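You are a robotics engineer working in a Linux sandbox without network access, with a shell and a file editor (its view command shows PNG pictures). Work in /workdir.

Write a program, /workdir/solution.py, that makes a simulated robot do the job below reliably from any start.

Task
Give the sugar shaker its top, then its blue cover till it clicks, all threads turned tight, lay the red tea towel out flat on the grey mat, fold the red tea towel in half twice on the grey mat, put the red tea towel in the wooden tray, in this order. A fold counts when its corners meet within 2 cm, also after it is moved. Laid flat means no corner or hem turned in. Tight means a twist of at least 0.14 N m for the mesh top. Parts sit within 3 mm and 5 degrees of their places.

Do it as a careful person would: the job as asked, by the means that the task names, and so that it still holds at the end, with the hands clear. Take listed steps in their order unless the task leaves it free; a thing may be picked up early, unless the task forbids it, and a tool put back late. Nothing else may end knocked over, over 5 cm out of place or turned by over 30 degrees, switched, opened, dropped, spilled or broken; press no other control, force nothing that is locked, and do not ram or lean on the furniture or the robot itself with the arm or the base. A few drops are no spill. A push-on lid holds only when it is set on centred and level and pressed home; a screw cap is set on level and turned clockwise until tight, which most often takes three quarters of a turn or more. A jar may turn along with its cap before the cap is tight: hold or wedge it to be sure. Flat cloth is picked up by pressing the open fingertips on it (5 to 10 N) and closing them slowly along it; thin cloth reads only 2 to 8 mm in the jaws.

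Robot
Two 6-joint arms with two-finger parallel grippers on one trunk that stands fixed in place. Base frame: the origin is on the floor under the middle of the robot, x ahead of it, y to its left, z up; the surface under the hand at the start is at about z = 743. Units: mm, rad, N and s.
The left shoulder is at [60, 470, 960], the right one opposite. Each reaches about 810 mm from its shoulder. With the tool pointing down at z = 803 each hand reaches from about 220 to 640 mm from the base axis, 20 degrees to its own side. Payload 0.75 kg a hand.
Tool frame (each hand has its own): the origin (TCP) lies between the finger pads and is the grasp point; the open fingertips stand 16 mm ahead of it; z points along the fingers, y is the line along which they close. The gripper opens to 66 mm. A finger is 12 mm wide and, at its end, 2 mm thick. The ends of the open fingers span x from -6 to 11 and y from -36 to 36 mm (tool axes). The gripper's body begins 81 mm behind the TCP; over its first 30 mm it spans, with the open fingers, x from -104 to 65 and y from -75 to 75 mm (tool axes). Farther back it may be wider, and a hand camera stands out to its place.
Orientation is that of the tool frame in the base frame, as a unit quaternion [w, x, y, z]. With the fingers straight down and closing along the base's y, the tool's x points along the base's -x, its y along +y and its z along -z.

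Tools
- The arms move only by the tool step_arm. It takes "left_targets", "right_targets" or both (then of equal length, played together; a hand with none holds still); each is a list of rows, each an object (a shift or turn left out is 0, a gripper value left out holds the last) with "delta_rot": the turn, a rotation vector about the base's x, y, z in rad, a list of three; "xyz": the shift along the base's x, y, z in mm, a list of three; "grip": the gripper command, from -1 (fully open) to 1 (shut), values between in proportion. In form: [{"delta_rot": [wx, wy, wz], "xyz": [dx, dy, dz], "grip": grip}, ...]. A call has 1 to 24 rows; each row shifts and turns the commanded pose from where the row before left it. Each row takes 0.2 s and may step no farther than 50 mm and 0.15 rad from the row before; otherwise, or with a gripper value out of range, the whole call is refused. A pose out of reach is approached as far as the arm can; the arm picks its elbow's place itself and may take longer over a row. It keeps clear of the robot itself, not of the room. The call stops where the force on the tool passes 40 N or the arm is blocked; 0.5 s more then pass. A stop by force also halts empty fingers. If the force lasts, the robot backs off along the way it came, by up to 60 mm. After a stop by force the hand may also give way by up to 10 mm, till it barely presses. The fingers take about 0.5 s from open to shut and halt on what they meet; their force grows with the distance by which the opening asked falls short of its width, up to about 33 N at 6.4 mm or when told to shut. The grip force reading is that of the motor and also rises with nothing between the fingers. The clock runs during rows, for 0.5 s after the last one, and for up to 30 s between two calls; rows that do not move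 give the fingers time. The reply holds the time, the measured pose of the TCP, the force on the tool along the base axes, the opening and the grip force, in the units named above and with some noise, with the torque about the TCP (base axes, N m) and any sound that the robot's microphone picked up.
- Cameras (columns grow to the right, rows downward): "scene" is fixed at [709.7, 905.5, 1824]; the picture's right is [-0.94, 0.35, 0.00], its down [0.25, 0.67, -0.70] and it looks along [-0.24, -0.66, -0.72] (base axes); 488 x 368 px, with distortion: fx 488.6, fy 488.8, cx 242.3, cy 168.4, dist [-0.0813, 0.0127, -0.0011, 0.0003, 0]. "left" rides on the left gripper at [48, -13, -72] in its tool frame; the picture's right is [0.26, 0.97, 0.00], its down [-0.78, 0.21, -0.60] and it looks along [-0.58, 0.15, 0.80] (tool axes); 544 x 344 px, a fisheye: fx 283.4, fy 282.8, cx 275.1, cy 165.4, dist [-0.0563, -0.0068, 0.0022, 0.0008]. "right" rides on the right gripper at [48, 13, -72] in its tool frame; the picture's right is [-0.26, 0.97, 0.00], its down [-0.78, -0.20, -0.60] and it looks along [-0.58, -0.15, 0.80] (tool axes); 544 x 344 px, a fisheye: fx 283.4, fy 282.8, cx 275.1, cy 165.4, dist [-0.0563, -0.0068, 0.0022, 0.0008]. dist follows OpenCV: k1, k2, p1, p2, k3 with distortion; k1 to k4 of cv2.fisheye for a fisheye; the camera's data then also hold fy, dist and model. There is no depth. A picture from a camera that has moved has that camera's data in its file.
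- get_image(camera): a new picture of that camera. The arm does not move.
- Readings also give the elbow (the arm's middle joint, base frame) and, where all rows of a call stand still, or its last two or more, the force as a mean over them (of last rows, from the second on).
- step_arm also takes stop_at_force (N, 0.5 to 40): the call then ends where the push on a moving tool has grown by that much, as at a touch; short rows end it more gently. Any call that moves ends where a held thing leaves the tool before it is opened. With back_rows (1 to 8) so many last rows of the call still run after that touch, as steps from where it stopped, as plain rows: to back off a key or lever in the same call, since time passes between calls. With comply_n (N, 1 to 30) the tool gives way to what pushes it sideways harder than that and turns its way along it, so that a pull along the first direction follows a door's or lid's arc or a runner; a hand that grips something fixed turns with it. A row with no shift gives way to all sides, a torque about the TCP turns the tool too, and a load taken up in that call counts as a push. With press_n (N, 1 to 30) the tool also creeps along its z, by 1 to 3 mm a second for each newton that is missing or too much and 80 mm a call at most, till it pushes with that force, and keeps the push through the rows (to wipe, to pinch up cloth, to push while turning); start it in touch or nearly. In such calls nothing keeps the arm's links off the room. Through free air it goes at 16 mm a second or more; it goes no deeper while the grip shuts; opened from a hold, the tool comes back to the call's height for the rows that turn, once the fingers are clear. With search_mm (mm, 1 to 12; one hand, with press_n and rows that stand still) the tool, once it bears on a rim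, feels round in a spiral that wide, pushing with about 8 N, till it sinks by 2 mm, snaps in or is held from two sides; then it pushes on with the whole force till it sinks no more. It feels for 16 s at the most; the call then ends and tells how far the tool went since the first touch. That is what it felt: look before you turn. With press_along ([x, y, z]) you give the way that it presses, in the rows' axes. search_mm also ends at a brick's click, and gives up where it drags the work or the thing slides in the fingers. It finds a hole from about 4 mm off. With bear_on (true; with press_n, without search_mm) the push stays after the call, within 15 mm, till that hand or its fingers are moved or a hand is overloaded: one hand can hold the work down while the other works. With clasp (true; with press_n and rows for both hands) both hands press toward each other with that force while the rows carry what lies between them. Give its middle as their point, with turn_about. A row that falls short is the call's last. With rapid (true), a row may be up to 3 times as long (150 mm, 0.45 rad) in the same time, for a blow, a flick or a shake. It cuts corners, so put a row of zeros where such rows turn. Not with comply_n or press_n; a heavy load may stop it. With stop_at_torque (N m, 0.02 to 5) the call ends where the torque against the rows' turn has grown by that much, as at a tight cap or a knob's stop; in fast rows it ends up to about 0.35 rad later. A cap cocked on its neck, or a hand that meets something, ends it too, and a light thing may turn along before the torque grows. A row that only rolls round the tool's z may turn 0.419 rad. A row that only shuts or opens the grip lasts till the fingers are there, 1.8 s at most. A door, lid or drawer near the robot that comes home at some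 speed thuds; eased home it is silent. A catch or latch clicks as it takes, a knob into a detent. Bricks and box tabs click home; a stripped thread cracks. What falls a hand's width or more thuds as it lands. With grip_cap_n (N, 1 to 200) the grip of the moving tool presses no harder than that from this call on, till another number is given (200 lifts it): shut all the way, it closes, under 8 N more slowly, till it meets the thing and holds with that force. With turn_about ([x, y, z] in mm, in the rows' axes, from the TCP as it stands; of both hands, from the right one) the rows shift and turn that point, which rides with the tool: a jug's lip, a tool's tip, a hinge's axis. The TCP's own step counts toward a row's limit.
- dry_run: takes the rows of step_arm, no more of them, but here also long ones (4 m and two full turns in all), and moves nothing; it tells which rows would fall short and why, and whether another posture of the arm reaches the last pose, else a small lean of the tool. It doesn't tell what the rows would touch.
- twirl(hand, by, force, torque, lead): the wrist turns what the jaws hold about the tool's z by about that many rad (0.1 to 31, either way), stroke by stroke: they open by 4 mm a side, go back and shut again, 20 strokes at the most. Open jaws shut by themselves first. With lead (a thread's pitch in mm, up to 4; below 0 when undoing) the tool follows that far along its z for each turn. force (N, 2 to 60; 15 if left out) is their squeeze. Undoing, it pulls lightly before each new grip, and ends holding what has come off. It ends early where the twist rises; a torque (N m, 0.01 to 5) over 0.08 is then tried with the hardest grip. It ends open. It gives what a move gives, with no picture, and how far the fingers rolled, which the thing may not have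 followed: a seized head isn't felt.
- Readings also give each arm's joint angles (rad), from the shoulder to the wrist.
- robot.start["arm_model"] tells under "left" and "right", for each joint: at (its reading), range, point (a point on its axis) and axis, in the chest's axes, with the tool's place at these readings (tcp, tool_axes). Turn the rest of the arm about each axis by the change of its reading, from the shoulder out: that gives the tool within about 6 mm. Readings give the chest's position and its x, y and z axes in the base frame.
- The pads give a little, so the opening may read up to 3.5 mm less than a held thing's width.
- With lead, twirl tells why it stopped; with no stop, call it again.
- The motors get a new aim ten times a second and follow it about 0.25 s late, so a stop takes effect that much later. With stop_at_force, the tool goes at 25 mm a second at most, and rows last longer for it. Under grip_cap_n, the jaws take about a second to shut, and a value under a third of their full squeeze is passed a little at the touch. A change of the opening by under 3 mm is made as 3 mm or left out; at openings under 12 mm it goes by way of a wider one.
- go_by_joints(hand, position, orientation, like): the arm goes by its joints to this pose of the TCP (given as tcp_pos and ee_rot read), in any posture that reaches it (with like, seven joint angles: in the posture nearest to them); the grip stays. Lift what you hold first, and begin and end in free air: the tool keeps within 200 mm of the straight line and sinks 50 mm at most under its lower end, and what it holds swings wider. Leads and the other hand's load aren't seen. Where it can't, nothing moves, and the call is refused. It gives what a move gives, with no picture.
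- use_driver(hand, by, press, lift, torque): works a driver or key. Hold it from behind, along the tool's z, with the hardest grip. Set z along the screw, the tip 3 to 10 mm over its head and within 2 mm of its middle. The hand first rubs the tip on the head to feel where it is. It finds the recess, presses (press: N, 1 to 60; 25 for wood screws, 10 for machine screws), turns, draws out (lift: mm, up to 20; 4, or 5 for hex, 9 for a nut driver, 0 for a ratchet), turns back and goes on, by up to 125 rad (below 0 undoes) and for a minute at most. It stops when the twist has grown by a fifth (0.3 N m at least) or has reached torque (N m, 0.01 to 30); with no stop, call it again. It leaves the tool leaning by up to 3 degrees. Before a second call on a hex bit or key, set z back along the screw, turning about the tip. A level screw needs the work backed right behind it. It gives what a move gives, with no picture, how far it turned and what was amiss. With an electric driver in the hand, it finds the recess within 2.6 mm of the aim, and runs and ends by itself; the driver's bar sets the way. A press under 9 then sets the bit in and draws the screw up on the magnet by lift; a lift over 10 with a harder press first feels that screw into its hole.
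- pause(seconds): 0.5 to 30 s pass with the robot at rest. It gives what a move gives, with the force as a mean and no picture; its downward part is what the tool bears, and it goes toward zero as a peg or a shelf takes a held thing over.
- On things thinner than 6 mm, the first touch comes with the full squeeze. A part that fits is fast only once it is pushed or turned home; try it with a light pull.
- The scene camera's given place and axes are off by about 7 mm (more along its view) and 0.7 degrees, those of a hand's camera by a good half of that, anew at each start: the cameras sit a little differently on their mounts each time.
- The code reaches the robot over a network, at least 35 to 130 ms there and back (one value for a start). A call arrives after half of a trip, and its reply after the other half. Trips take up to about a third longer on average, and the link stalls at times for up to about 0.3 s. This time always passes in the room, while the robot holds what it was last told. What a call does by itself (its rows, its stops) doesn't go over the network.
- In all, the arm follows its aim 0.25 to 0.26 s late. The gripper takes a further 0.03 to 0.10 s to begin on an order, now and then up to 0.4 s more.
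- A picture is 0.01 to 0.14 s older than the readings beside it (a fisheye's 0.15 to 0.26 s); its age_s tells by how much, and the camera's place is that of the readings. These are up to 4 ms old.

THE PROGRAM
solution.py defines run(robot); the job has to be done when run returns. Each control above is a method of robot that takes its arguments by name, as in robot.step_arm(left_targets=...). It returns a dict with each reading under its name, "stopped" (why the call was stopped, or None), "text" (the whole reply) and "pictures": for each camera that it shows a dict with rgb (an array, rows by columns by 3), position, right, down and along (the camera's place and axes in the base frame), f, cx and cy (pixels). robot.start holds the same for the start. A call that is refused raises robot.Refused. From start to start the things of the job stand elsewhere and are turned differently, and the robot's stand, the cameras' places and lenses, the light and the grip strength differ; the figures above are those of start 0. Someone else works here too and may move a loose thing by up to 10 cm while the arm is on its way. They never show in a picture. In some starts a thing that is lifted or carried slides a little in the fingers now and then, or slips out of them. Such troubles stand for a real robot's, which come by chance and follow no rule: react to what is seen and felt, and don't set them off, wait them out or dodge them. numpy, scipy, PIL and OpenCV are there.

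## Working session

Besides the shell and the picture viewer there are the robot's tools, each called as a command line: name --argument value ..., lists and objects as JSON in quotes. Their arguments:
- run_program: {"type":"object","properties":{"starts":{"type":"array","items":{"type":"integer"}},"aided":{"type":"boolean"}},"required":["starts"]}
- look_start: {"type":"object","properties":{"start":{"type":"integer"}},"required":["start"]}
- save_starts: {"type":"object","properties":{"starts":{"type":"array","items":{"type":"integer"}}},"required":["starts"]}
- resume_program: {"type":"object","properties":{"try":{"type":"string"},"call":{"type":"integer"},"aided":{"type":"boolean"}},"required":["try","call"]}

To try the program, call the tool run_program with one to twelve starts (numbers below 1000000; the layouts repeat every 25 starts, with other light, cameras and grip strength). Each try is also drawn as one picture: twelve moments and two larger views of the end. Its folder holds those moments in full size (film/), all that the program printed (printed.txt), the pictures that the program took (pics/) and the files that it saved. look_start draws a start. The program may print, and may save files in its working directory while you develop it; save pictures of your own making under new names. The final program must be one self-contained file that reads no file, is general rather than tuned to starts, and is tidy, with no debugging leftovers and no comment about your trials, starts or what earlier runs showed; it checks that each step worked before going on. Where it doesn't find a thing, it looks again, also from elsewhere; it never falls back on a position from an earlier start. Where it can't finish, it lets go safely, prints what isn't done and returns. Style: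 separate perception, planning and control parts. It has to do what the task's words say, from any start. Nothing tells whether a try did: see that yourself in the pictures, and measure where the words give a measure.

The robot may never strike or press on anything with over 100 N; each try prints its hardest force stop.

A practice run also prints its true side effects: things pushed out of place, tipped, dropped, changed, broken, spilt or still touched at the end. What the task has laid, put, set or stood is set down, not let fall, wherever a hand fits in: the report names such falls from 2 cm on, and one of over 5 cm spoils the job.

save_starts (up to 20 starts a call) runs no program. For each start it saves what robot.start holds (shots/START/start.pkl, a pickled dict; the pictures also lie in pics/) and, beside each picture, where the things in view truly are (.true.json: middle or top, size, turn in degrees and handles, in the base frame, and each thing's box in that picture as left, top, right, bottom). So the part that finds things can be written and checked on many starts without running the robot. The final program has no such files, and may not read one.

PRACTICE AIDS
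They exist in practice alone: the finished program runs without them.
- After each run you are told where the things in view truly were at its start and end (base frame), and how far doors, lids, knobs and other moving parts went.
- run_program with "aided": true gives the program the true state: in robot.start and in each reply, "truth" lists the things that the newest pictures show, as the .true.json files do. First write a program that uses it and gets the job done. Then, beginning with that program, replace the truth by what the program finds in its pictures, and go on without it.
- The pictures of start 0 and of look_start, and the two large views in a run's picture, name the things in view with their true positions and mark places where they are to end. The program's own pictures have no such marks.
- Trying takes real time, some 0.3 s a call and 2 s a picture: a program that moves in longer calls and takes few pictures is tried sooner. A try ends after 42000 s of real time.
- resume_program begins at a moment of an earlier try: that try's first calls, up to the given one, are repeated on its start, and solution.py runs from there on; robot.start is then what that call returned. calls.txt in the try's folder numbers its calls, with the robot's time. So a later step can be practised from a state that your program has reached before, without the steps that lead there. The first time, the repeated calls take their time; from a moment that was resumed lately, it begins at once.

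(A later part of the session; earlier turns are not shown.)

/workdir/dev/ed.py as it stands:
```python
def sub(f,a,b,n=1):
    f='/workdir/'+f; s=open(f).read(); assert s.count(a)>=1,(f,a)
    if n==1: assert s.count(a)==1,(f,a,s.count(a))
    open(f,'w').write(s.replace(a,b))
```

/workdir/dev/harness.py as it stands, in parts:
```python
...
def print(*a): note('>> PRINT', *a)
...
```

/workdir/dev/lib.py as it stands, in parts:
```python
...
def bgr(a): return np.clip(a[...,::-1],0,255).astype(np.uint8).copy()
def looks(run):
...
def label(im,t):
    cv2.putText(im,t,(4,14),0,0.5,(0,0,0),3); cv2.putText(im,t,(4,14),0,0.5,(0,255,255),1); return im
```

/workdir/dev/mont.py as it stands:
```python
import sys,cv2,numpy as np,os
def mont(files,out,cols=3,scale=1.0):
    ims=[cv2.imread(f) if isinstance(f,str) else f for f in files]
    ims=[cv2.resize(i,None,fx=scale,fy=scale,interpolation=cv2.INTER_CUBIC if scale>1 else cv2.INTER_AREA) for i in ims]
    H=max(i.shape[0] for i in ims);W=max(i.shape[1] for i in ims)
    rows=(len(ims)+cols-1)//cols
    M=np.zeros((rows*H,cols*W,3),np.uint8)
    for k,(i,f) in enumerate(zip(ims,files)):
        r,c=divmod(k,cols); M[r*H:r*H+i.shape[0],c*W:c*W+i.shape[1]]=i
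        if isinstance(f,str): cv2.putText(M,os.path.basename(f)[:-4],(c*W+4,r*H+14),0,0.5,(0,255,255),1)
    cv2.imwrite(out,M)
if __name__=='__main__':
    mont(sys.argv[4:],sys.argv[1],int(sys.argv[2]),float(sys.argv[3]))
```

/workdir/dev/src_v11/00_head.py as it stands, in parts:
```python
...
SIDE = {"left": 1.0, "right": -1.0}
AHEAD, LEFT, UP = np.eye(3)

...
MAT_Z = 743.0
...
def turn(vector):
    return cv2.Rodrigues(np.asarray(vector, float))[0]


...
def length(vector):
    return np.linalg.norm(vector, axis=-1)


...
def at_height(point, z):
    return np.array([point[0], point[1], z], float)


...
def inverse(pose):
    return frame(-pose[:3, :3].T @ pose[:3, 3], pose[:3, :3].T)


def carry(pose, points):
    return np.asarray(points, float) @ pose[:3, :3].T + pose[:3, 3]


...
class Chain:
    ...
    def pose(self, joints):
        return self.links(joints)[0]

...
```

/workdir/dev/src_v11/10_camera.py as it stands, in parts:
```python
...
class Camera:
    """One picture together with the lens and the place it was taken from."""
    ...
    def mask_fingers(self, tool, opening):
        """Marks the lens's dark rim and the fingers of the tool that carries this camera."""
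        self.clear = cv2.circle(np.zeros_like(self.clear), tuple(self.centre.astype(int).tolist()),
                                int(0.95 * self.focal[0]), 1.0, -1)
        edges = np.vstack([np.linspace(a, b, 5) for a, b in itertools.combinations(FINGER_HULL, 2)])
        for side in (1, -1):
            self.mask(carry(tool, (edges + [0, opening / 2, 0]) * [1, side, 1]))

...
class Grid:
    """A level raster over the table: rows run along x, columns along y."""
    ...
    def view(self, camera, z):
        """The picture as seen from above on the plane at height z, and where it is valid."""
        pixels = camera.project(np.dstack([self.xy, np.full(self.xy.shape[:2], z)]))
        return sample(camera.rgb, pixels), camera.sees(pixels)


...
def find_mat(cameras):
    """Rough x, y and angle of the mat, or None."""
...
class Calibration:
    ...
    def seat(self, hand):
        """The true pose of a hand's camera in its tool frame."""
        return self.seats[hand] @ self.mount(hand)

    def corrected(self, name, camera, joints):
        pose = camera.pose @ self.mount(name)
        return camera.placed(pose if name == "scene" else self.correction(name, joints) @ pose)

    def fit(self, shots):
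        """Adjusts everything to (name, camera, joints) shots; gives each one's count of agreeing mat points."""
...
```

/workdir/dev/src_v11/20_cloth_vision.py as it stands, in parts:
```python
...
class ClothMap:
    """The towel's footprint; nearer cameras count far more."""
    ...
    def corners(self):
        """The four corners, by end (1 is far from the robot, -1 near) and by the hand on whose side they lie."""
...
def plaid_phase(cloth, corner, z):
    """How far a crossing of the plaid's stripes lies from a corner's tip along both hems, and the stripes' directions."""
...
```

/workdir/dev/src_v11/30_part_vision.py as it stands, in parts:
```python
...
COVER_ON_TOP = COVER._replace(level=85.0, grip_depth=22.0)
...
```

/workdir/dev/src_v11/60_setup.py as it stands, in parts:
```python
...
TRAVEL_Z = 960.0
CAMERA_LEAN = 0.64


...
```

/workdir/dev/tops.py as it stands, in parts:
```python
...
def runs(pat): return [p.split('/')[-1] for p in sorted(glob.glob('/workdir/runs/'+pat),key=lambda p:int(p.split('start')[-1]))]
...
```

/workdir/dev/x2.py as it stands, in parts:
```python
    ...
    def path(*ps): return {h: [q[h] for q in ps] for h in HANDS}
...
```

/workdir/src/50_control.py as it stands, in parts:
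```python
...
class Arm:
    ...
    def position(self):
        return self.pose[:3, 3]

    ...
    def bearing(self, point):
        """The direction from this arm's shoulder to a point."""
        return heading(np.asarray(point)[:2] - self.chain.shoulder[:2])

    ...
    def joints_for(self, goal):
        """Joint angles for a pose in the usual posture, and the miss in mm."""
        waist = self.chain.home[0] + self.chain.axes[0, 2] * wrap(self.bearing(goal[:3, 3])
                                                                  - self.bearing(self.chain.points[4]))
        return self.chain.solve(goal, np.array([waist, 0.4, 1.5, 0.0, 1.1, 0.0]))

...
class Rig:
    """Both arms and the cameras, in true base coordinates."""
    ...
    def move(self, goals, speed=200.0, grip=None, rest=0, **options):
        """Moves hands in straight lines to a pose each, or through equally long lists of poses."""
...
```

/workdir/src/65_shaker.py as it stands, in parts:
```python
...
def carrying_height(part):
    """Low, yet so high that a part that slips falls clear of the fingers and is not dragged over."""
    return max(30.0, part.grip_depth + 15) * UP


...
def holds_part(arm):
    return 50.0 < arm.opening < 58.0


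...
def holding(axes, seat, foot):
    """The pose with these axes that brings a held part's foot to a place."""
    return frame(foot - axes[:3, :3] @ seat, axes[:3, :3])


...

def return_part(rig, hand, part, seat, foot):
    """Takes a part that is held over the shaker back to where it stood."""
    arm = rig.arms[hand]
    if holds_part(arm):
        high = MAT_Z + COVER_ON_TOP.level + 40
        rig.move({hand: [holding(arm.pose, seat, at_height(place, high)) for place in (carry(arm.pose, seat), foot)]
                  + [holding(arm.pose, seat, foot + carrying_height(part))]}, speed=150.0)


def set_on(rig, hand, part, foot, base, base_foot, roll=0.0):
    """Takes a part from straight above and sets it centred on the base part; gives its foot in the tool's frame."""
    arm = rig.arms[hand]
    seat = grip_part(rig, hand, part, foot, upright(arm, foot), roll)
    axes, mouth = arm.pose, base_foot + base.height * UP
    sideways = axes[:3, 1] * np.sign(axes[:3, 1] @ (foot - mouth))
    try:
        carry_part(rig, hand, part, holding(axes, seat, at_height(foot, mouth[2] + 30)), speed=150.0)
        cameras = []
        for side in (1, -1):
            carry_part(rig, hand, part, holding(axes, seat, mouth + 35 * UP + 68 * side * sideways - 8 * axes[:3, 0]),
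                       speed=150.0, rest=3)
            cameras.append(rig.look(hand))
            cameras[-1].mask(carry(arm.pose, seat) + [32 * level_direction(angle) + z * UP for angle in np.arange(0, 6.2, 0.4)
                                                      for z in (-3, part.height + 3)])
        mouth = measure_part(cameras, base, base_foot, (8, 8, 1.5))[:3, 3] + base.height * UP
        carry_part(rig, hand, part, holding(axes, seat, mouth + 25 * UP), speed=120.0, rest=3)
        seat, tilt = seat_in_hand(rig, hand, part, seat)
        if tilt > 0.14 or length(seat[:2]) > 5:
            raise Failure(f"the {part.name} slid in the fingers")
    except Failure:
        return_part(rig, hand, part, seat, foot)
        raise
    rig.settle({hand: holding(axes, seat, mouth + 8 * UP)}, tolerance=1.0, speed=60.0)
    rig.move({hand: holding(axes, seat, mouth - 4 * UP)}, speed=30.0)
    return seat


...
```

```bash
cd /workdir/runs && grep -l "slipped out of the fingers" */log.txt | while read f; do if grep -q "Setback: the \(blue\|shaker\|mesh\).*slipped" $f; then echo == $f; n=$(grep -n "Setback: the \(blue\|shaker\|mesh\).*slipped" $f | head -1 | cut -d: -f1); sed -n "$((n-5)),$((n+1))p" $f | cut -c1-260; sed -n "$n,\$p" $f | grep -m1 look | cut -c1-250; fi; done; grep -l "screw\|press_n': 8" */log.txt | cut -c1-3 | uniq -c; sed -n 233,243p 070_start1002/calls.txt
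```

```text
== 060_start103/log.txt
[198 266s]    . step_arm  [3] 1.3s r p[323.5, -1.5, 823.0] F[-6.1, -8.4, -0.3] M[0.16, -0.1, -0.02] w66.0 g0.0 
[199 268s]    . step_arm  [2] 2.8s r p[323.6, -1.2, 823.1] F[-1.6, -3.4, 1.4] M[-0.01, -0.08, 0.02] w54.7 g32.9 
[200 269s]    . step_arm  [2] 2.1s r p[324.3, -1.4, 849.4] F[0.5, 0.7, -5.4] M[0.1, -0.15, 0.0] w55.9 g1.7 
[201 272s]    . step_arm  [21] 6.6s r p[522.7, -176.8, 870.2] F[9.2, 4.5, 6.3] M[-0.17, 0.1, 0.06] w0.0 g24.2 stopped in row 10 (right hand): the held thing left the tool; the commanded pose is now the measured one STOP:stopped in row 10 (right hand): the held
[201 272s] >> < move_part FAILED the blue cover slipped out of the fingers
[201 272s] >> PRINT Setback: the blue cover slipped out of the fingers
[202 274s]    . step_arm  [1] 3.2s r p[522.4, -176.6, 870.5] F[-3.7, -2.0, -0.7] M[0.06, -0.04, 0.0] w66.0 g0.1 
[205 277s] look 39 right find_part can [527, -181, 770] y-129 t89 | top [559, -207, 771] y49 t89 | cover [566, -213, 771] y-129 t89 | towel own [[390, 315, 742], [424, 227, 741], [496, 242, 770], [512, 443, 741]] top 804.0 open 0.26
== 060_start114/log.txt
[209 272s]    . step_arm  [3] 1.5s r p[318.3, 10.3, 825.7] F[-6.1, -9.4, 0.0] M[0.15, -0.1, 0.0] w65.5 g0.1 
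[210 273s]    . step_arm  [2] 1.6s r p[318.8, 10.9, 825.7] F[-2.5, -3.0, -0.1] M[-0.08, -0.02, 0.01] w54.7 g32.7 
[211 274s]    . step_arm  [2] 1.5s r p[317.9, 9.1, 850.5] F[-0.6, -0.9, -5.5] M[0.16, -0.07, 0.02] w54.7 g32.7 
[212 276s]    . step_arm  [21] 4.3s r p[457.9, -120.0, 862.6] F[-0.5, -1.2, -0.8] M[0.07, -0.08, -0.02] w0.0 g25.5 stopped in row 7 (right hand): the held thing left the tool; the commanded pose is now the measured one STOP:stopped in row 7 (right hand): the h
[212 276s] >> < move_part FAILED the blue cover slipped out of the fingers
[212 276s] >> PRINT Setback: the blue cover slipped out of the fingers
[213 278s]    . step_arm  [1] 1.5s r p[457.7, -119.7, 862.6] F[-1.0, -0.3, -1.0] M[0.06, -0.13, -0.01] w65.9 g0.2 
[216 280s] look 39 right find_part can [458, -105, 770] y-123 t89 | top [490, -131, 771] y52 t89 | cover [497, -137, 771] y-129 t89 | towel own [[390, 315, 742], [424, 227, 741], [496, 242, 770], [512, 443, 741]] top 804.0 open 0.26
== 065_start114/log.txt
[56 71s]    . step_arm  [3] 0.7s r p[719.6, -418.6, 817.2] F[-4.3, -0.8, -2.7] M[-0.02, -0.03, -0.01] w66.1 g0.0 
[57 73s]    . step_arm  [2] 1.4s r p[720.8, -418.5, 818.0] F[2.3, -0.5, 1.1] M[0.11, 0.03, 0.02] w52.9 g33.3 
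[58 74s]    . step_arm  [2] 1.0s r p[717.4, -418.5, 852.2] F[-2.5, -0.5, -4.2] M[0.03, -0.12, 0.0] w52.9 g33.7 
[59 79s]    . step_arm  [23] 4.3s r p[326.5, 6.8, 872.3] F[2.9, 3.4, 0.6] M[-0.15, 0.07, 0.0] w0.0 g25.0 stopped in row 20 (right hand): the held thing left the tool; the commanded pose is now the measured one STOP:stopped in row 20 (right hand): the held thin
[59 79s] >> < move_part FAILED the shaker can slipped out of the fingers
[59 79s] >> PRINT Setback: the shaker can slipped out of the fingers
[60 80s]    . step_arm  [1] 0.9s r p[325.6, 5.4, 871.7] F[-1.8, -2.0, -0.4] M[0.09, -0.1, -0.02] w65.9 g0.0 
[63 84s] look 12 right find_part can [387, -78, 784] y-12 t0 | top [623, -489, 750] y-87 t0 | cover [679, 137, 746] y-98 t0 | towel own [[390, 315, 742], [424, 227, 741], [496, 242, 770], [512, 443, 741]] top 804.0 open 0.26
== 065_start168/log.txt
[235 344s] look 54 right close_on_part can [323, -7, 784] y-115 t0 | top [323, -7, 825] y64 t0 | cover [323, -7, 835] y-82 t0 | towel own [[390, 315, 742], [424, 227, 741], [496, 242, 770], [512, 443, 741]] top 804.0 open 0.26
[236 345s]    . step_arm  [2] 1.4s r p[321.6, -9.3, 833.5] F[-3.4, -6.8, 2.0] M[-0.06, -0.08, -0.06] w55.2 g20.0 
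[237 346s]    . step_arm  [2] 1.4s r p[322.0, -11.0, 867.4] F[-0.7, -0.2, -5.0] M[0.11, -0.05, 0.07] w55.9 g0.1 
[238 348s]    . step_arm  [20] 0.8s r p[328.5, -14.3, 869.4] F[0.8, 0.0, -0.6] M[0.03, -0.05, 0.02] w0.0 g16.0 stopped in row 1 (right hand): the held thing left the tool; the commanded pose is now the measured one STOP:stopped in row 1 (right hand): the held 
[238 348s] >> < move_part FAILED the blue cover slipped out of the fingers
[238 348s] >> PRINT Setback: the blue cover slipped out of the fingers
[239 349s]    . step_arm  [1] 0.9s r p[328.6, -14.3, 869.4] F[0.1, 0.0, 0.0] M[-0.04, -0.03, -0.01] w65.9 g0.2 
[242 353s] look 55 right find_part can [323, -11, 784] y-116 t0 | top [323, -11, 825] y64 t0 | cover [323, -11, 835] y-83 t0 | towel own [[390, 315, 742], [424, 227, 741], [496, 242, 770], [512, 443, 741]] top 804.0 open 0.26
      1 018
      1 020
      3 023
      1 024
      2 025
      1 026
      2 033
      7 034
      2 040
      8 041
      1 042
      1 043
      1 045
      1 046
      1 047
      1 048
      1 049
     12 060
     12 065
233 313.9 s step_arm
234 313.9 s get_image
235 318.2 s step_arm
236 321.8 s step_arm
237 321.9 s get_image
238 323.8 s step_arm
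239 323.9 s get_image
240 328.5 s step_arm
241 331.8 s step_arm
242 331.9 s get_image
243 333.8 s step_arm
```

```bash
cd /workdir && cat src/68_cloth.py src/70_spread.py; cat dev/lib.py; cat dev/laystat.py; cat runs/070_start1006/pics/005_left.json; cat runs/070_start1006/pics/003_scene.json; cat dev/x9.py
```

```text
# ======================================================================================
# Planning: handling cloth
# ======================================================================================

PINCH_FORCE = 7.0
FIRM_GRIP = 14.0
THINNEST_GRIP, THICKEST_GRIP = 0.05, 25.0
DOWN = [0.0, 0.0, -1.0]


def holds_cloth(arm):
    return THINNEST_GRIP < arm.opening < THICKEST_GRIP


def through(*stations):
    return {hand: [station[hand] for station in stations] for hand in stations[0]}


def pinch_pose(arm, point, closing):
    """Both fingertips on the table round a point, closing along a heading; None if out of reach."""
    azimuth = min(closing + np.pi / 2, closing - np.pi / 2, key=lambda angle: abs(wrap(angle - arm.bearing(point))))
    for lean in np.arange(0.0, 0.85, 0.05):
        pose = tip_pose(at_height(point, MAT_Z + 2), tool_pose(np.zeros(3), azimuth, lean))
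        if arm.reaches(pose) and arm.reaches(shifted(pose, 50 * UP)):
            return pose
    return None


def pinch_inside(cloth, arm, opening):
    """The pinch nearest to the middle of the towel that has both fingertips well on the cloth."""
    closing = arm.bearing(cloth.centre) + np.pi / 2
    offsets = np.mgrid[-90:91:3.0, -90:91:3.0].reshape(2, -1).T
    pads = np.array(list(itertools.product((-opening / 2, 0, opening / 2), (-4, 4))))
    depth = cloth.depth(cloth.centre + offsets[:, None] + pads @ turn(closing * UP)[:2, :2].T).min(1)
    return pinch_pose(arm, cloth.centre + offsets[np.argmin(length(offsets) + 5 * np.clip(12 - depth, 0, None))], closing)


def press_through(rig, rows, force):
    """Plays rows while pressing down, and goes on where cloth that shifts between the closing fingers ends a call."""
    while all(rows.values()):
        stop = re.search(r"row (\d+).*left the tool", rig.send(rows, press_n=force, press_along=DOWN)["stopped"] or "")
        if stop is None:
            break
        rows = {hand: part[max(int(stop[1]), 1):] for hand, part in rows.items()}


def slide_fingers(rig, shifts, start, end, force, count=10):
    """Changes the opening slowly while the fingertips press down and each hand makes its shift."""
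    openings = np.linspace(start, end, count + 1)[1:]
    press_through(rig, {hand: [{"xyz": (shift / count + 0.001 * UP).tolist(), "grip": grip_for(opening)} for opening in openings]
                        + [{"xyz": [0.0, 0.0, 0.0]}] * 2 for hand, shift in shifts.items()}, force)


def touch_down(rig, poses, opening, force):
    """Sets the fingertips on the cloth and presses."""
    rig.move({hand: shifted(pose, 50 * UP) for hand, pose in poses.items()}, grip=grip_for(opening))
    rig.settle({hand: shifted(pose, 15 * UP) for hand, pose in poses.items()}, tolerance=2.5, speed=120.0)
    rig.move(poses, speed=60.0)
    rig.hold_still(list(poses), [None] * 3, press_n=force, press_along=DOWN)


def pinch(rig, poses, opening, force=PINCH_FORCE, shifts=None):
    """Presses the open fingertips on the cloth and closes them slowly along it; lets go again unless all hands hold it."""
    hands = list(poses)
    if any(pose is None for pose in poses.values()):
        return False
    touch_down(rig, poses, opening, force)
    slide_fingers(rig, shifts or dict.fromkeys(hands, np.zeros(3)), opening, 0.0, force)
    for arm in [rig.arms[hand] for hand in hands] * 2:
        if arm.squeeze < FIRM_GRIP:
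            rig.hold_still([arm.hand], [grip_for(arm.opening + 4), SHUT, None])
    held = all(holds_cloth(rig.arms[hand]) for hand in hands)
    if not held:
        let_go(rig, hands, opening)
    return held


def carry_cloth(rig, goals, holding, speed=170.0, **options):
    """A move that fails if one of the holding hands loses the towel."""
    stopped = rig.move(goals, speed=speed, **options)["stopped"]
    if not all(holds_cloth(rig.arms[hand]) for hand in holding):
        raise Failure("the towel slipped out of the fingers")
    if stopped:
        rig.move({hand: goal[-1] if isinstance(goal, list) else goal for hand, goal in goals.items()}, speed=speed)


def lifted(rig, hands, height):
    return {hand: rig.arms[hand].leaned(rig.arms[hand].tip + height * UP, rig.arms[hand].pose) for hand in hands}


def let_go(rig, hands, opening):
    rig.hold_still(hands, [grip_for(opening)])
    rig.move(lifted(rig, hands, 80.0), speed=120.0)

# ======================================================================================
# Planning: spreading the towel
# ======================================================================================

HANG_POINT = np.array([390.0, 0.0, 1310.0])
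HANGING_ROLL = -2.4
CATCH_Z = 860.0
FIRST_DROP = 330.0
LONGEST_DROP = 475.0
CATCH_INSET = 20.0
CORNER_OPENING = 44.0
CORNER_MARGINS = np.array([12.0, 9.0])
BEFORE_TABLE = -205.0
MAT_MARGIN = 16.0
DOG_EAR = 6.5
STRETCH_INSET = 22.0
STRETCH_FORCE = 3.0
OVERDRAW = np.array([6.0, 8.0])

# A hold on a corner: the angle from the tool's azimuth to the corner's bisector, how far inside the long and the short
# hem it is, and whether the cloth is pinched up into a ridge.
Hold = collections.namedtuple("Hold", "angle inset ridged")
CAUGHT = Hold(0.0, np.array([13.0, 20.0]), False)


def side_by_side(x, y, z, span, lean):
    return {hand: facing(hand, [x, y + SIDE[hand] * span / 2, z], lean) for hand in HANDS}


def hanging(hand, inward, roll, place=HANG_POINT, lean=1.4):
    """A hand that holds the towel up, rolled as far as the wrist goes so that a corner caught from below hangs unbent."""
    roll *= 1 - 0.3 * (inward - 0.92)
    return tip_pose(place, tool_pose(np.zeros(3), -SIDE[hand] * inward, lean, -SIDE[hand] * roll))


def half_hanging(arm, roll, goal):
    """The pose half way between holding the towel from above and hanging it up, half way to the goal."""
    return hanging(arm.hand, 0.8, 0.6 * roll, (arm.tip + goal) / 2, 0.9)


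def catch_lowest_corner(rig, holder, roll, drop):
    """Takes the hanging towel's lowest corner edge-on with the free hand; gives its distance from the grip."""
    catcher, grip = other(holder), HANG_POINT.copy()

    def turns(share):
        return np.radians(10 + 85 * share), np.radians(80 + 40 * share)

    def towel_frame(share):
        return frame(grip, turn(-SIDE[holder] * turns(share)[0] * UP))

    def holder_pose(share):
        return hanging(holder, turns(share)[0], roll, grip)

    def catching(share, tip, setback):
        pose = facing(catcher, carry(towel_frame(share), tip) + CATCH_INSET * UP, 1.3, turns(share)[1])
        return shifted(pose, -setback * unit(at_height(pose[:3, 2], 0)))

    def watching(share, tip, swing, distance):
        pose = facing(catcher, np.zeros(3), 0.95, turns(share)[1] + swing)
        eye = carry(towel_frame(share), tip) + 50 * UP - distance * unit(at_height(pose[:3, 2], 0))
        return shifted(pose, eye - carry(pose, rig.calibration.seats[catcher][:3, 3]))

    def sightings(tip, stations, distance):
        """Looks from stations (share of the turn, swing round the tip); gives the tip and the sheet's heading."""
        eyes, guesses, widths = [], [], []
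        for share, swing in stations:
            for further, aside in ((0.0, 0.0), (50.0, 0.0), (30.0, 40.0), (30.0, -40.0)):
                aim = at_height(np.clip(tip, -70, 70), np.clip(tip[2] - further, -LONGEST_DROP - 15, -200))
                view = watching(share, aim, swing, distance + further) @ frame([0.0, aside, 0.0])
                carry_cloth(rig, {holder: holder_pose(share), catcher: view}, [holder], rest=6)
                camera, to_towel = rig.look(catcher, hide_arms=False), inverse(towel_frame(share))
                found = lowest_tip(camera, at_height(carry(towel_frame(share), aim), grip[2]))
                if found is not None:
                    eyes.append(carry(to_towel, camera.position))
                    guesses.append(carry(to_towel, found[0]))
                    widths.append(found[1] / length(found[0] - camera.position))
                    tip = meeting_point(eyes, guesses)
                    break
        if len(eyes) < 2 or length(tip[:2]) > 200 or not 150 < -tip[2] < LONGEST_DROP + 50:
            raise Failure("the hanging towel's lowest corner was not seen")
        return tip, sheet_heading([heading(tip - eye) for eye in eyes], np.array(widths) * length(tip - np.array(eyes)))

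    rig.hold_still([catcher], [OPEN])
    tip, sheet = sightings(-drop * UP, [(share, 0.0) for share in (0.9, 0.5, 0.1)], 270.0)
    edge_on = min(np.linspace(0, 1, 21), key=lambda share: abs(np.sin(SIDE[holder] * sum(turns(share)) - sheet)))
    crosswise = np.clip(edge_on + (0.6 if edge_on < 0.5 else -0.6), 0, 1)
    grip[2] = np.clip(CATCH_Z - tip[2], grip[2] - 100, grip[2])
    for share in (edge_on, edge_on, crosswise, crosswise):
        while share > 0.5 and not rig.arms[catcher].reaches(watching(share, tip, 0.0, 230.0)):
            share -= 0.05
        swing = 0.38 if share < 0.42 and rig.arms[catcher].reaches(watching(share, tip, 0.38, 250.0)) else -0.38
        carry_cloth(rig, {holder: holder_pose(share), catcher: watching(share, tip, swing, 250.0)}, [holder], rest=4)
        tip = sightings(tip, [(share, swing), (share, 0.0)], 230.0)[0]
        rig.move({catcher: catching(share, tip, 110.0)})
        rig.settle({catcher: [catching(share, tip, 70.0), catching(share, tip, -18.0)]}, tolerance=4.0, speed=120.0)
        rig.hold_still([catcher], [SHUT, None, None])
        if holds_cloth(rig.arms[catcher]):
            rig.arms[catcher].hold = CAUGHT
            return length(tip)
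        rig.hold_still([catcher], [OPEN])
        rig.move({catcher: catching(share, tip, 110.0)})
    raise Failure("the hanging towel's lowest corner was missed")


def bring_level(rig, holder, roll, span):
    """Brings both hands, each with its corner, to the same height."""
    catcher, level = other(holder), side_by_side(HANG_POINT[0], 0.0, 1100.0, 0.75 * span, 0.3)
    carry_cloth(rig, through({holder: half_hanging(rig.arms[holder], roll, level[holder][:3, 3]),
                              catcher: blend(rig.arms[catcher].pose, level[catcher], 0.5)}, level), HANDS)


def hand_over(rig, holder, roll):
    """Leaves the towel to the other hand, which hangs it up."""
    taker, aside = other(holder), facing(holder, [HANG_POINT[0], SIDE[holder] * 300, 1080], 0.6)
    rig.hold_still([holder], [OPEN])
    carry_cloth(rig, {holder: aside}, [taker])
    carry_cloth(rig, {taker: [half_hanging(rig.arms[taker], roll, HANG_POINT), hanging(taker, 1.5, roll)]}, [taker])


def holding_corner(arm, tip, inward):
    """The pose in which a held corner points along a level direction into the towel."""
    return arm.leaned(tip, tool_pose(np.zeros(3), heading(inward) - arm.hold.angle))


def pinch_corners(rig, end, corners):
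    """Pinches corners of the far (end 1) or near (-1) long hem along that hem, while the inner fingers stay put."""
    poses, shifts = {}, {}
    for hand, corner in corners.items():
        hem, side = (level_direction(heading(corner.inward) + sign * end * SIDE[hand] * np.pi / 4) for sign in (1, -1))
        shifts[hand] = CORNER_OPENING / 2 * hem
        poses[hand] = pinch_pose(rig.arms[hand], corner.tip + (CORNER_MARGINS @ [side, hem] + shifts[hand])[:2], heading(hem))
    if not pinch(rig, poses, CORNER_OPENING, shifts=shifts):
        return False
    for hand, corner in corners.items():
        azimuth = heading(poses[hand][:3, 1]) - np.pi / 2
        rig.arms[hand].hold = Hold(heading(corner.inward) - azimuth, CORNER_MARGINS + [2.0, CORNER_OPENING], True)
    return True


def take_corner(rig, hand, corner, ends=(1, 1, 1)):
    """Pinches a corner after a close look at it; the ends say along which of its hems each try closes."""
    for end in ends:
        corner = ClothMap(look_down(rig, {hand: corner.tip + 30 * corner.inward}, 200.0)).corner(corner.tip, corner.inward)
        if pinch_corners(rig, end, {hand: corner}):
            return
    raise Failure("the fingers closed without the towel")


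def take_by_middle(rig, cloth):
    hand = nearest_hand(rig, cloth.centre)
    retire(rig, [other(hand)])
    if not pinch(rig, {hand: pinch_inside(cloth, rig.arms[hand], 44.0)}, 44.0):
        raise Failure("the fingers closed without the towel")
    return hand, FIRST_DROP


def take_by_corner(rig, cloth):
    hand, corner = min(itertools.product(HANDS, cloth.corners().values()),
                       key=lambda pair: 2 * pair[1].bluntness + ((rig.arms[pair[0]].distance(pair[1].tip) - 420) / 50) ** 2)
    retire(rig, [other(hand)])
    take_corner(rig, hand, corner, (1, -1, 1))
    return hand, LONGEST_DROP


def lift_towel(rig, cloth):
    """Picks the towel up, a heap by its middle and else by a corner, and hangs it up; gives the hand and the drop."""
    hand = nearest_hand(rig, cloth.centre)
    retire(rig, [other(hand)])
    cloth = ClothMap(cloth.cameras + look_twice(rig, hand, cloth.centre, 320.0), MAT_Z + 10)
    if cloth.share < 0.04:
        raise Failure("the towel is not where it was seen")
    first, second = (take_by_middle, take_by_corner) if cloth.share < 0.48 else (take_by_corner, take_by_middle)
    try:
        hand, drop = first(rig, cloth)
    except Failure:
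        hand, drop = second(rig, cloth)
    arm = rig.arms[hand]
    carry_cloth(rig, {hand: [lifted(rig, [hand], 130.0)[hand],
                             facing(hand, at_height((arm.tip + HANG_POINT) / 2, 1150.0), 1.0, 1.2),
                             hanging(hand, 1.5, 0.0)]}, [hand])
    return hand, drop


def lay_diagonal(rig, span):
    """Draws the towel by its taut diagonal onto the mat, so that both free corners show; the hands keep hold."""
    x, y = rig.calibration.mat[0] - MAT_SIZE[0] / 2 + MAT_MARGIN, max(rig.calibration.mat[1], 0.0)

    def station(x, height):
        return {hand: holding_corner(arm, [x, y + SIDE[hand] * (span - 4) / 2, MAT_Z + height], [0, -SIDE[hand]])
                for hand, arm in rig.arms.items()}

    carry_cloth(rig, through(station(450.0, 320.0), station(600.0, 275.0)), HANDS, rest=2)
    carry_cloth(rig, through(station(570.0, 235.0), station(x + 60, 40.0), station(x, 14.0)), HANDS, speed=140.0, rest=2)


def flaps(camera, grips):
    """Of a towel doubled between two grips: the free end of each hand's long hem, and how surely its flap is on top."""
    long, short = TOWEL_SIZE[::-1] ** 2 / length(TOWEL_SIZE)
    ends, scores = {}, dict.fromkeys(HANDS, 0.0)
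    for hand in HANDS:
        along = unit(grips[other(hand)] - grips[hand])
        across = SIDE[hand] * np.array([-along[1], along[0]])
        held = grips[hand] - CATCH_INSET * along
        try:
            ends[hand] = ClothMap([camera]).corner(held + long * along + 0.92 * np.sqrt(long * short) * across,
                                                   -across - 0.2 * along, 90.0)
        except Failure:
            continue
        hem = ends[hand].tip - held
        scores[hand] = stripes_along(camera, held + 0.28 * hem, held + 0.68 * hem, -SIDE[hand] * unit([-hem[1], hem[0]]))
    return ends, scores


def take_upper_flap(rig, favoured):
    """Moves one hand from the laid diagonal to the free corner on top; gives the other hand and whether it worked."""
    grips = {hand: arm.tip[:2] for hand, arm in rig.arms.items()}
    scores = flaps(rig.look("scene"), grips)[1]
    keeper = max(HANDS, key=lambda hand: scores[hand] + 0.1 * (hand == favoured))
    free = other(keeper)
    let_go(rig, [free], 44.0)
    ends, scores = flaps(look_down(rig, {free: (grips[free] + grips[keeper]) / 2 + [110.0, 0.0]}, 300.0)[0], grips)
    if keeper not in ends or scores[keeper] < scores[free]:
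        return keeper, False
    take_corner(rig, free, ends[keeper])
    return keeper, True


def take_long_hem(rig, holder, drop):
    """Changes hands at the hanging towel's lowest corner till a diagonal is held, and from it gets a long hem."""
    roll, favoured = 0.0, None
    for count in range(7):
        span = catch_lowest_corner(rig, holder, roll, drop)
        bring_level(rig, holder, roll, span)
        holder = other(holder)
        if count and span > TOWEL_SIZE[1] + 30:
            lay_diagonal(rig, min(span, LONGEST_DROP) - CATCH_INSET)
            holder, taken = take_upper_flap(rig, favoured)
            if taken:
                return
            favoured = other(holder)
            carry_cloth(rig, lifted(rig, [holder], 200.0), [holder])
        roll, drop = HANGING_ROLL, LONGEST_DROP
        hand_over(rig, other(holder), roll)
    raise Failure("no long hem of the towel was caught")


def towel_place(rig):
    """The frame of the spread towel's middle: on the mat, as near to the robot's middle as its margin lets it."""
    slack, mat = (MAT_SIZE - TOWEL_SIZE) / 2 - MAT_MARGIN, mat_frame(rig.calibration.mat)
    return mat @ frame([-slack[0], np.clip(-mat[1, 3], -slack[1], slack[1]), 0.0])


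def lay_by_hem(rig, end):
    """Hangs the towel up by the held hem and draws it out flat: by the far hem over the table's edge, or by the near one."""
    place, finish = towel_place(rig), end * TOWEL_SIZE[0] / 2

    def station(x, height):
        return {hand: holding_corner(arm, carry(place, [x - end * arm.hold.inset[0],
                                                        SIDE[hand] * (TOWEL_SIZE[1] / 2 - arm.hold.inset[1]), height]),
                                     [-end, -SIDE[hand]])
                for hand, arm in rig.arms.items()}

    carry_cloth(rig, through(lifted(rig, HANDS, 70.0), station(-20.0, 230.0), station(-20.0, 310.0)), HANDS)
    if end > 0:
        route = [(BEFORE_TABLE + 12, 300.0), (BEFORE_TABLE + 12, 70.0), (BEFORE_TABLE + 120, 50.0)]
    else:
        route = [(min(220.0, 650.0 - place[0, 3]), 285.0), (125.0, 245.0), (40.0, 185.0)]
    carry_cloth(rig, through(*[station(*point) for point in route + [(finish - 30 * end, 35.0), (finish, 12.0)]]), HANDS,
                speed=140.0)
    rig.settle(station(finish, 4.0), tolerance=3.0, speed=60.0)
    rig.hold_still(HANDS, [grip_for(12.0)])
    slide_fingers(rig, {hand: arm.hold.ridged * SIDE[hand] * CORNER_OPENING / 2 * place[:3, 1] for hand, arm in rig.arms.items()},
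                  12.0, CORNER_OPENING + 4, 2.0, 8)
    rig.move(lifted(rig, HANDS, 80.0), speed=120.0)


def find_towel(rig):
    """A rough map of the towel: by the scene camera, or else by the hands' cameras."""
    retire(rig, HANDS)
    for y in (None, 420.0, 200.0):
        cameras = ([rig.look("scene")] if y is None else
                   look_down(rig, {hand: np.array([470.0, SIDE[hand] * y]) for hand in HANDS}, 380.0))
        try:
            cloth = ClothMap(cameras, MAT_Z + 15)
        except Failure:
            continue
        if cloth.share > 0.07:
            return cloth
    raise Failure("the red towel was not found")


def survey(rig, place, *stations):
    """Maps the towel from above; each station gives a point of the place's frame for each hand that looks."""
    rise(rig, list(stations[0]), 860.0)
    return ClothMap([camera for station in stations for camera in
                     look_down(rig, {hand: carry(place, [*point, 0.0]) for hand, point in station.items()}, 230.0)])


def bluntest(corners):
    return max(corner.bluntness for corner in corners.values())


def lies_flat(rig, cloth, corners):
    """Whether the towel fills its whole rectangle, and that on the mat."""
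    place, miss = fit_rectangle(corners, TOWEL_SIZE)
    tips = carry(inverse(mat_frame(rig.calibration.mat)), [at_height(corner.tip, MAT_Z) for corner in corners.values()])
    return (miss < 7.5 and bluntest(corners) < DOG_EAR and cloth.dent(place, TOWEL_SIZE) < 10
            and np.all(np.abs(tips[:, :2]) < MAT_SIZE / 2 + 12))


def hem_flaws(corners):
    """For both long hems: how much is missing of their length and of their corners."""
    return {end: abs(size - TOWEL_SIZE[1]) + 2 * max(corners[end, hand].bluntness for hand in HANDS)
            for end, size in zip((1, -1), side_lengths(corners)[1])}


def stretch_diagonal(rig, corners):
    """Draws the ends of the slacker diagonal apart under the fingertips."""
    end = min((1, -1), key=lambda end: length(corners[end, "left"].tip - corners[-end, "right"].tip))
    place, poses, shifts = blend(fit_rectangle(corners, TOWEL_SIZE)[0], towel_place(rig), 0.25), {}, {}
    for hand, arm in rig.arms.items():
        corner, signs = corners[end * SIDE[hand], hand], np.array([end, 1.0]) * SIDE[hand]
        point = at_height(corner.tip + STRETCH_INSET * corner.inward, MAT_Z + 3)
        poses[hand] = arm.leaned(point, upright(arm, point))
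        shifts[hand] = carry(place, [*signs * (TOWEL_SIZE / 2 + OVERDRAW), 0.0]) - at_height(corner.tip, MAT_Z)
    touch_down(rig, poses, 0.0, STRETCH_FORCE)
    slide_fingers(rig, shifts, 0.0, 0.0, STRETCH_FORCE)
    rig.move(lifted(rig, HANDS, 80.0), speed=120.0)


def smooth_towel(rig):
    """Stretches the opened towel, or lays it anew by its better hem, till it is flat; gives its map."""
    end, lays, pulls = 1, 0, 0
    while True:
        cloth = survey(rig, towel_place(rig), *({hand: (x, SIDE[hand] * y) for hand in HANDS} for x, y in ((115, 185), (-125, 165))))
        if cloth.share < 0.75:
            raise Failure("the towel did not open")
        corners = cloth.corners()
        if lies_flat(rig, cloth, corners):
            return cloth
        turned_in = bluntest(corners) >= DOG_EAR or side_lengths(corners)[1].min() < TOWEL_SIZE[1] - 22
        if pulls < (1 if turned_in else 3) and fit_rectangle(corners, TOWEL_SIZE)[1] < 30:
            stretch_diagonal(rig, corners)
            pulls += 1
            continue
        flaws = hem_flaws(corners)
        end = end if flaws[end] + 8 < flaws[-end] else -end
        if lays == 3 or flaws[end] > 45:
            raise Failure("the towel did not come to lie flat")
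        lays, pulls = lays + 1, 0
        if pinch_corners(rig, end, {hand: corners[end, hand] for hand in HANDS}):
            lay_by_hem(rig, end)


def spread_towel(rig):
    """Lays the towel out flat on the mat; gives its map."""
    take_long_hem(rig, *lift_towel(rig, find_towel(rig)))
    lay_by_hem(rig, 1)
    return smooth_towel(rig)


def put_towel_down(rig):
    """Lays the towel on the mat if a hand holds it up, lets go and takes the hands away."""
    idle, arm = sorted(rig.arms.values(), key=lambda arm: (holds_cloth(arm), arm.opening < THICKEST_GRIP, arm.tip[2]))
    hand, place = arm.hand, towel_place(rig)
    rig.hold_still([idle.hand], [OPEN])
    retire(rig, [idle.hand])
    if arm.opening < THICKEST_GRIP and arm.tip[2] > MAT_Z + 30:
        rise(rig, [hand], 1100.0)
        rig.roll(hand, -arm.joints[5])
        route = [at_height(place[:3, 3] * [0.9, 0, 0], 1100.0), carry(place, [0.0, SIDE[hand] * 160, 15.0])]
        rig.move({hand: [arm.leaned(point, upright(arm, point)) for point in route]}, speed=170.0)
    rig.hold_still([hand], [OPEN])
    retire(rig, HANDS)
import glob,os
_src=''.join(open(f).read() for f in sorted(glob.glob('/workdir/src/[0-8]*.py')))
exec(compile(_src,'lib','exec'))
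import pickle,json,time,sys
from mont import mont
np.set_printoptions(precision=2,suppress=True,linewidth=200)
def bgr(a): return np.clip(a[...,::-1],0,255).astype(np.uint8).copy()
def looks(run):
    L=pickle.load(open(f'/workdir/runs/{run}/looks.pkl','rb'))
    for l in L:
        c=Camera.__new__(Camera); c.__dict__.update(l['cam'])
        if c.rgb.ndim<3: c.rgb=cv2.imdecode(c.rgb,1)[...,::-1]; c.clear=cv2.imdecode(c.clear,0)
        c.rgb=c.rgb.astype(np.float32); c.clear=c.clear.astype(np.float32); l['cam']=c
        l['T']={t['name']:t for t in l['truth'] or []}
        if 'red tea towel' in l['T'] and 'grey mat' in l['T']:
            m=l['T']['grey mat']; true=frame(m['top'],turn(np.radians(m['yaw']+90)*UP)); l['to_cal']=mat_frame(l['mat'])@inverse(true)
            l['corners']=carry(l['to_cal'],np.array(l['T']['red tea towel']['own_corners']))
    return L
def label(im,t):
    cv2.putText(im,t,(4,14),0,0.5,(0,0,0),3); cv2.putText(im,t,(4,14),0,0.5,(0,255,255),1); return im
import re,glob,sys
for r in sys.argv[1:]:
  out=[]
  for f in sorted(glob.glob(f'/workdir/runs/{r}_*/log.txt')):
    s='';face=None;fl=None
    for l in open(f):
        if '>>' not in l: continue
        m=re.search(r"flaps (\{.*\})",l)
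        if m: fl=eval(m.group(1))
        if 'catch_lowest_corner span' in l: s+='c'
        if '< lay_by_hem' in l and 'FAILED' not in l:
            if fl: s+='A' if fl['left']>fl['right'] else 'B'; fl=None
            else: s+='N' if '-1' in l.split('lay_by_hem')[1] else 'F'
        if '< stretch_diagonal' in l: s+='s'
        if '< free_corner' in l: s+='e'
        if 'FLAT' in l: s+='='
        if 'Setback' in l or ('FAILED' in l and not s.endswith('!')): s+='' if s.endswith('!') else '!'
        m=re.search(r'SURVEY  .*spread ([\d.]+)',l)
        if m: s+=f'({float(m.group(1)):.0f})'
        m=re.search(r'GAP (\d+)',l)
        if m: s+=f'~{m.group(1)}'
        if 'DONE' in l: s+='.'
    out.append(f.split('start')[1].split('/')[0]+':'+s)
  print(r,'  '.join(out))
{"position": [448.3, 293.4, 1071.2], "right": [0.9998, 0.0014, -0.0169], "down": [0.0121, -0.7609, 0.6487], "along": [-0.012, -0.6489, -0.7608], "f": 283.4, "cx": 275.1, "cy": 165.4, "fy": 282.8, "dist": [-0.0563, -0.0068, 0.0022, 0.0008], "model": "fisheye", "age_s": 0.188}{"position": [671.8, 529.6, 1700.3], "right": [-0.8514, 0.5246, 0.0], "down": [0.43, 0.6979, -0.5727], "along": [-0.3004, -0.4876, -0.8198], "f": 370.8, "cx": 242.3, "cy": 168.4, "fy": 370.9, "dist": [-0.0813, 0.0127, -0.0011, 0.0003, 0], "model": "radial", "age_s": 0.099}LIMIT = 440
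def experiment(robot):
    rig = Rig(robot); calibrate(rig); save_cal(rig)
    persist(rig, lambda count: fold_and_store(rig), 12, put_towel_down)
    retire(rig, HANDS)
```

save_starts --starts '[1000,1001,1003,1004,1005,1006,1007,1008,1009,1012]'

```text
shots/1000: start.pkl, pics/000_scene.true.json, pics/000_right.true.json, pics/000_left.true.json
shots/1001: start.pkl, pics/000_scene.true.json, pics/000_right.true.json, pics/000_left.true.json
shots/1003: start.pkl, pics/000_scene.true.json, pics/000_right.true.json, pics/000_left.true.json
shots/1004: start.pkl, pics/000_scene.true.json, pics/000_right.true.json, pics/000_left.true.json
shots/1005: start.pkl, pics/000_scene.true.json, pics/000_right.true.json, pics/000_left.true.json
shots/1006: start.pkl, pics/000_scene.true.json, pics/000_right.true.json, pics/000_left.true.json
shots/1007: start.pkl, pics/000_scene.true.json, pics/000_right.true.json, pics/000_left.true.json
shots/1008: start.pkl, pics/000_scene.true.json, pics/000_right.true.json, pics/000_left.true.json
shots/1009: start.pkl, pics/000_scene.true.json, pics/000_right.true.json, pics/000_left.true.json
shots/1012: start.pkl, pics/000_scene.true.json, pics/000_right.true.json, pics/000_left.true.json
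```

```bash
cd /workdir && python3 - <<'E'
import sys; sys.path.insert(0,'dev'); from ed import sub
sub('src/65_shaker.py','''def return_part(rig, hand, part, seat, foot):
    """Takes a part that is held over the shaker back to where it stood."""
    arm = rig.arms[hand]
    if holds_part(arm):
        high = MAT_Z + COVER_ON_TOP.level + 40
        rig.move({hand: [holding(arm.pose, seat, at_height(place, high)) for place in (carry(arm.pose, seat), foot)]
                  + [holding(arm.pose, seat, foot + carrying_height(part))]}, speed=150.0)
''','''def swung(arm, point):
    """The tool's axes after the whole arm has swung to a point, which leaves the wrist's roll as it is."""
    return turn((arm.bearing(point) - arm.bearing(arm.position)) * UP) @ arm.pose[:3, :3]


def return_part(rig, hand, part, seat, foot):
    """Takes a part that is held over the shaker back to where it stood."""
    arm = rig.arms[hand]
    if holds_part(arm):
        high = MAT_Z + COVER_ON_TOP.level + 40
        places = at_height(carry(arm.pose, seat), high), at_height(foot, high), foot + carrying_height(part)
        rig.move({hand: [holding(swung(arm, place), seat, place) for place in places]}, speed=150.0)
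''')
sub('src/65_shaker.py','axes, mouth = arm.pose, base_foot + base.height * UP','axes, mouth = swung(arm, base_foot), base_foot + base.height * UP')
sub('src/00_head.py','AHEAD, LEFT, UP = np.eye(3)','LEFT, UP = np.eye(3)[1:]')
sub('src/60_setup.py','CAMERA_LEAN = 0.64\n','')
E
cat > dev/replay.py <<'E'
# replay.py RUN...  builds looks.pkl for clean runs
from lib import *
import re
for run in [os.path.basename(r) for a in sys.argv[1:] for r in sorted(glob.glob('/workdir/runs/'+a))]:
    n=int(run.split('start')[1]); f=f'/workdir/shots/{n}/start.pkl'
    class R: start=pickle.load(open(f if os.path.exists(f) else f'/workdir/shots/{n%25}/start.pkl','rb'))
    rig=Rig(R); cal=rig.calibration
    fs=sorted(glob.glob(f'/workdir/runs/{run}/pics/*.png'),key=lambda f:int(os.path.basename(f).split('_')[0]))[3:]
    def shot(f):
        name=f.split('_')[-1][:-4]; d=json.load(open(f[:-3]+'json')); d['rgb']=cv2.imread(f)[...,::-1]
        c=Camera(d)
        if name=='scene': return name,c,None
        c.mask_fingers(c.pose@inverse(cal.seat(name)),66.0)
        return name,c,rig.arms[name].joints_for(c.pose@inverse(cal.seats[name]))[0]
    shots=[shot(f) for f in fs[:15]]
    cal.mat=find_mat([shots[0][1]]); ag=cal.fit(shots)
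    out=[]
    for f in fs[15:]:
        s=shot(f); c=cal.corrected(*s); h=c.position[2]-MAT_Z
        tags={170:'inspect_packet',230:'survey',190:'pin_end',200:'take_corner',300:'take_upper_flap',330:'find_tray',320:'lift_towel'}
        k=min(tags,key=lambda k:abs(k-h-1))
        tag='scene' if s[0]=='scene' else tags[k] if abs(k-h-1)<7 and c.pose[2,2]<-0.7 else 'other'
        if tag=='inspect_packet' and c.pose[2,2]>-0.88: tag='other'
        d=copy.copy(c).__dict__.copy(); d['rgb']=cv2.imencode('.jpg',c.rgb.astype(np.uint8)[...,::-1],[1,96,cv2.IMWRITE_JPEG_SAMPLING_FACTOR,cv2.IMWRITE_JPEG_SAMPLING_FACTOR_444])[1]; d['clear']=cv2.imencode('.png',(c.clear>0.5).astype(np.uint8))[1]
        out.append(dict(name=s[0],cam=d,truth=None,call=int(os.path.basename(f).split('_')[0]),tag=tag,mat=cal.mat.copy()))
    pickle.dump(out,open(f'/workdir/runs/{run}/looks.pkl','wb'))
    print(run,cal.mat,np.median(ag),''.join({'inspect_packet':'I','survey':'s','pin_end':'p','take_corner':'c','take_upper_flap':'f','find_tray':'t','lift_towel':'l','scene':'','other':''}[l['tag']] for l in out))
E
cd dev && time python3 replay.py '070_start100[013-9]' 070_start1012; cat v41.py; df -h /workdir | tail -1
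```

```text
070_start1000 [444.16 -59.61   0.  ] 82.0 pccpcccccpllfccsssllcfccssssssssssssssssssssssssssssssssssssssssllcfccssspssIttttttssIllfccssssssssssssssspssIttttttssI
070_start1001 [443.67  47.26   0.02] 78.0 ccltfcsssspttss
070_start1003 [442.03 -60.94  -0.  ] 80.0 pcccccllfcssssssspsIttttssI
070_start1004 [439.47 -61.56  -0.  ] 84.0 pccccccppllfccssssssssspssItttssI
070_start1005 [440.11 -59.16  -0.  ] 84.0 pcccsccttfcscsstlfcsssspsttssI
070_start1006 [442.2  -57.18   0.01] 81.0 ccccccccppllfcssssssssssssssssssssssssssllcfcsssssssssssllcfcscsssssssssspssIttttssI
070_start1007 [445.84 -57.51   0.01] 81.0 cccsttfcsssscsItttssI
070_start1008 [440.5  -59.01   0.  ] 82.0 cccllfffcsspssIllfffccsssssspssIttssI
070_start1009 [447.07 -54.77   0.01] 78.0 cccccpttfcscssssscssttttssIllfcpspssllffffcsscssIllfpsssssssssssssssscssllffcssssscssIttttssI
070_start1012 [444.37  42.76   0.  ] 83.0 cccccllfccssssspsItttssI
from lib import *
from tops import runs
ims=[]
for run in sum([runs(p) for p in sys.argv[2:]],[]):
    L=looks(run); prev=None; ph=None
    for i,l in enumerate(L):
        if l['tag']=='pin_end':
            g=[k['cam'] for k in L[:i] if k['tag']=='survey'][-4:]; cl=ClothMap(g); ph=plaid_phase(cl,cl.corners()[-1,'right'],745)[0]; print(run[-3:],ph%39,end='; ')
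        ok=l['tag']==sys.argv[1] and (prev!=l['tag'] if l['tag']!='survey' else prev=='survey' and l['T']['red tea towel']['lies_open']<0.35); prev=l['tag']
        if not ok: continue
        c=l['corners']; cen=carry(l['to_cal'],np.array(l['T']['red tea towel']['centre'],float)); z=min(c[:,2].min(),746)+5
        cloth=ClothMap([l['cam']],z)
        try: st=cloth.corner(np.median(c,0),cen-np.median(c,0))
        except Failure: continue
        t=stacked_tips(cloth,st,z+2,ph); g=length(t[:,None]-t).max(); true=length(c[:,None]-c).max()
        G=Grid((st.tip[0]-60+45*st.inward[0],st.tip[0]+60+45*st.inward[0],st.tip[1]-100,st.tip[1]+25),0.6); im=bgr(G.view(l['cam'],z)[0]*1.15)
        for u in G.cell(c): cv2.circle(im,tuple(u.round().astype(int)),1,(0,255,0),-1)
        for j,u in enumerate(G.cell(t)): cv2.circle(im,tuple(u.round().astype(int)),3,(0,255,255) if j else (255,0,0),1)
        ims.append(label(im,f"{run[-3:]} {g:.0f}/{true:.0f} b{st.bluntness:.0f}"))
mont(ims,'/workdir/view/a.png',7,1.0)
/dev/vda        252G  7.1G   75G   9% /
real	0m50.081s
user	1m12.857s
sys	0m0.336s
```

```bash
cd /workdir/dev && python3 - <<'E'
from ed import sub
import os; os.chdir('/workdir')
sub('dev/replay.py',"abs(k-h-1)<7 and c.pose[2,2]<-0.7","abs(k-h-1)<14 and c.pose[2,2]<-0.6")
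sub('dev/replay.py',"        if tag=='inspect_packet' and c.pose[2,2]>-0.88: tag='other'\n","""        if tag in('inspect_packet','pin_end','take_corner','other') and h<215 and len(out)>2 and out[-1]['tag']==out[-2]['tag']=='survey': tag='inspect_packet' if out[-2]['name']=='right' else 'pin_end'
        elif tag in('inspect_packet','pin_end'): tag='other'
""")
E
python3 replay.py '070_start100[013-9]' 070_start1012
cat > pk.py <<'E'
# all packet inspections of runs
from lib import *
from tops import runs
def packets(pats):
    for run in sum([runs(p) for p in pats],[]):
        if not os.path.exists(f'/workdir/runs/{run}/looks.pkl'): continue
        L=looks(run); ph=None; flat=None; pin=None; n=0
        for i,l in enumerate(L):
            if l['tag']=='pin_end':
                flat=ClothMap([k['cam'] for k in L[:i] if k['tag']=='survey'][-4:]); ph=plaid_phase(flat,flat.corners()[-1,'right'],745)[0]; pin=l['cam']; n=0
            if l['tag']=='inspect_packet' and L[i-1]['tag']=='survey' and flat is not None:
                yield dict(run=run,i=i,close=l['cam'],far=[L[i-2]['cam'],L[i-1]['cam']],flat=flat,phase=ph,pin=pin,tray=n>0,corners=l.get('corners'),T=l['T'])
                n+=1
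E
cat > v48.py <<'E'
from pk import *
ims=[]
for p in packets(sys.argv[1:]):
    cl=ClothMap(p['far']); m=cl.centre; z=750+2*p['tray']
    G=Grid((m[0]-135,m[0]+135,m[1]-135,m[1]+135),1.0); im=np.zeros(G.xy.shape[:2]+(3,))
    for c in p['far']+[p['close']]:
        v,ok=G.view(c,z); im[ok]=v[ok]
    c=p['corners']; t='' if c is None else f"{length(c[:,None]-c).max():.0f}"
    ims.append(label(bgr(im*1.15),f"{p['run'][-4:]} {(p['phase']%39).round().astype(int)} {t}"))
mont(ims,'/workdir/view/a.png',6,1.0)
E
python3 v48.py '070*'
```

```text
070_start1000 [444.16 -59.61   0.  ] 82.0 cccccsspccllfccsssllcfccsssssssssssssssssssssssssssssssssssssssssssllcfccssspssIttttttssIllfccssssssssssssssspssIttttttssI
070_start1001 [443.67  47.26   0.02] 78.0 ccccccsspcltfcscsssssspssIttttssI
070_start1003 [442.03 -60.94  -0.  ] 80.0 cccssIsspccllfcsssssssspssIttttssI
070_start1004 [439.47 -61.56  -0.  ] 84.0 ccccccsspcllfccssssssssssspssIttttssI
070_start1005 [440.11 -59.16  -0.  ] 84.0 ccccccsspccttfcssspssItlfcssssssspssIttttssI
070_start1006 [442.2  -57.18   0.01] 81.0 ccccccsccllfcscssssssssssssssssssssssssssllcfcscssssssssssllcfcscsssssssssspssIttttssI
070_start1007 [445.84 -57.51   0.01] 81.0 cccccsspttfccssssssssssspssIttttssI
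070_start1008 [440.5  -59.01   0.  ] 82.0 cccccsccllfffcscsspssIllfffccssssssspssIttttssI
070_start1009 [447.07 -54.77   0.01] 78.0 ccccccsspccttfcscsssssspssIttttssIllfcsspssIllfffffccssspssIllfcssssssssssssssssssspssIllffccssssssspssIttttssI
070_start1012 [444.37  42.76   0.  ] 83.0 cccccsspcllfccssssssspssIttttssITraceback (most recent call last):
  File "/workdir/dev/v48.py", line 3, in <module>
    for p in packets(sys.argv[1:]):
             ~~~~~~~^^^^^^^^^^^^^^
  File "/workdir/dev/pk.py", line 10, in packets
    flat=ClothMap([k['cam'] for k in L[:i] if k['tag']=='survey'][-4:]); ph=plaid_phase(flat,flat.corners()[-1,'right'],745)[0]; pin=l['cam']; n=0
  File "lib", line 495, in __init__
lib.Failure: the red towel is not in sight
```

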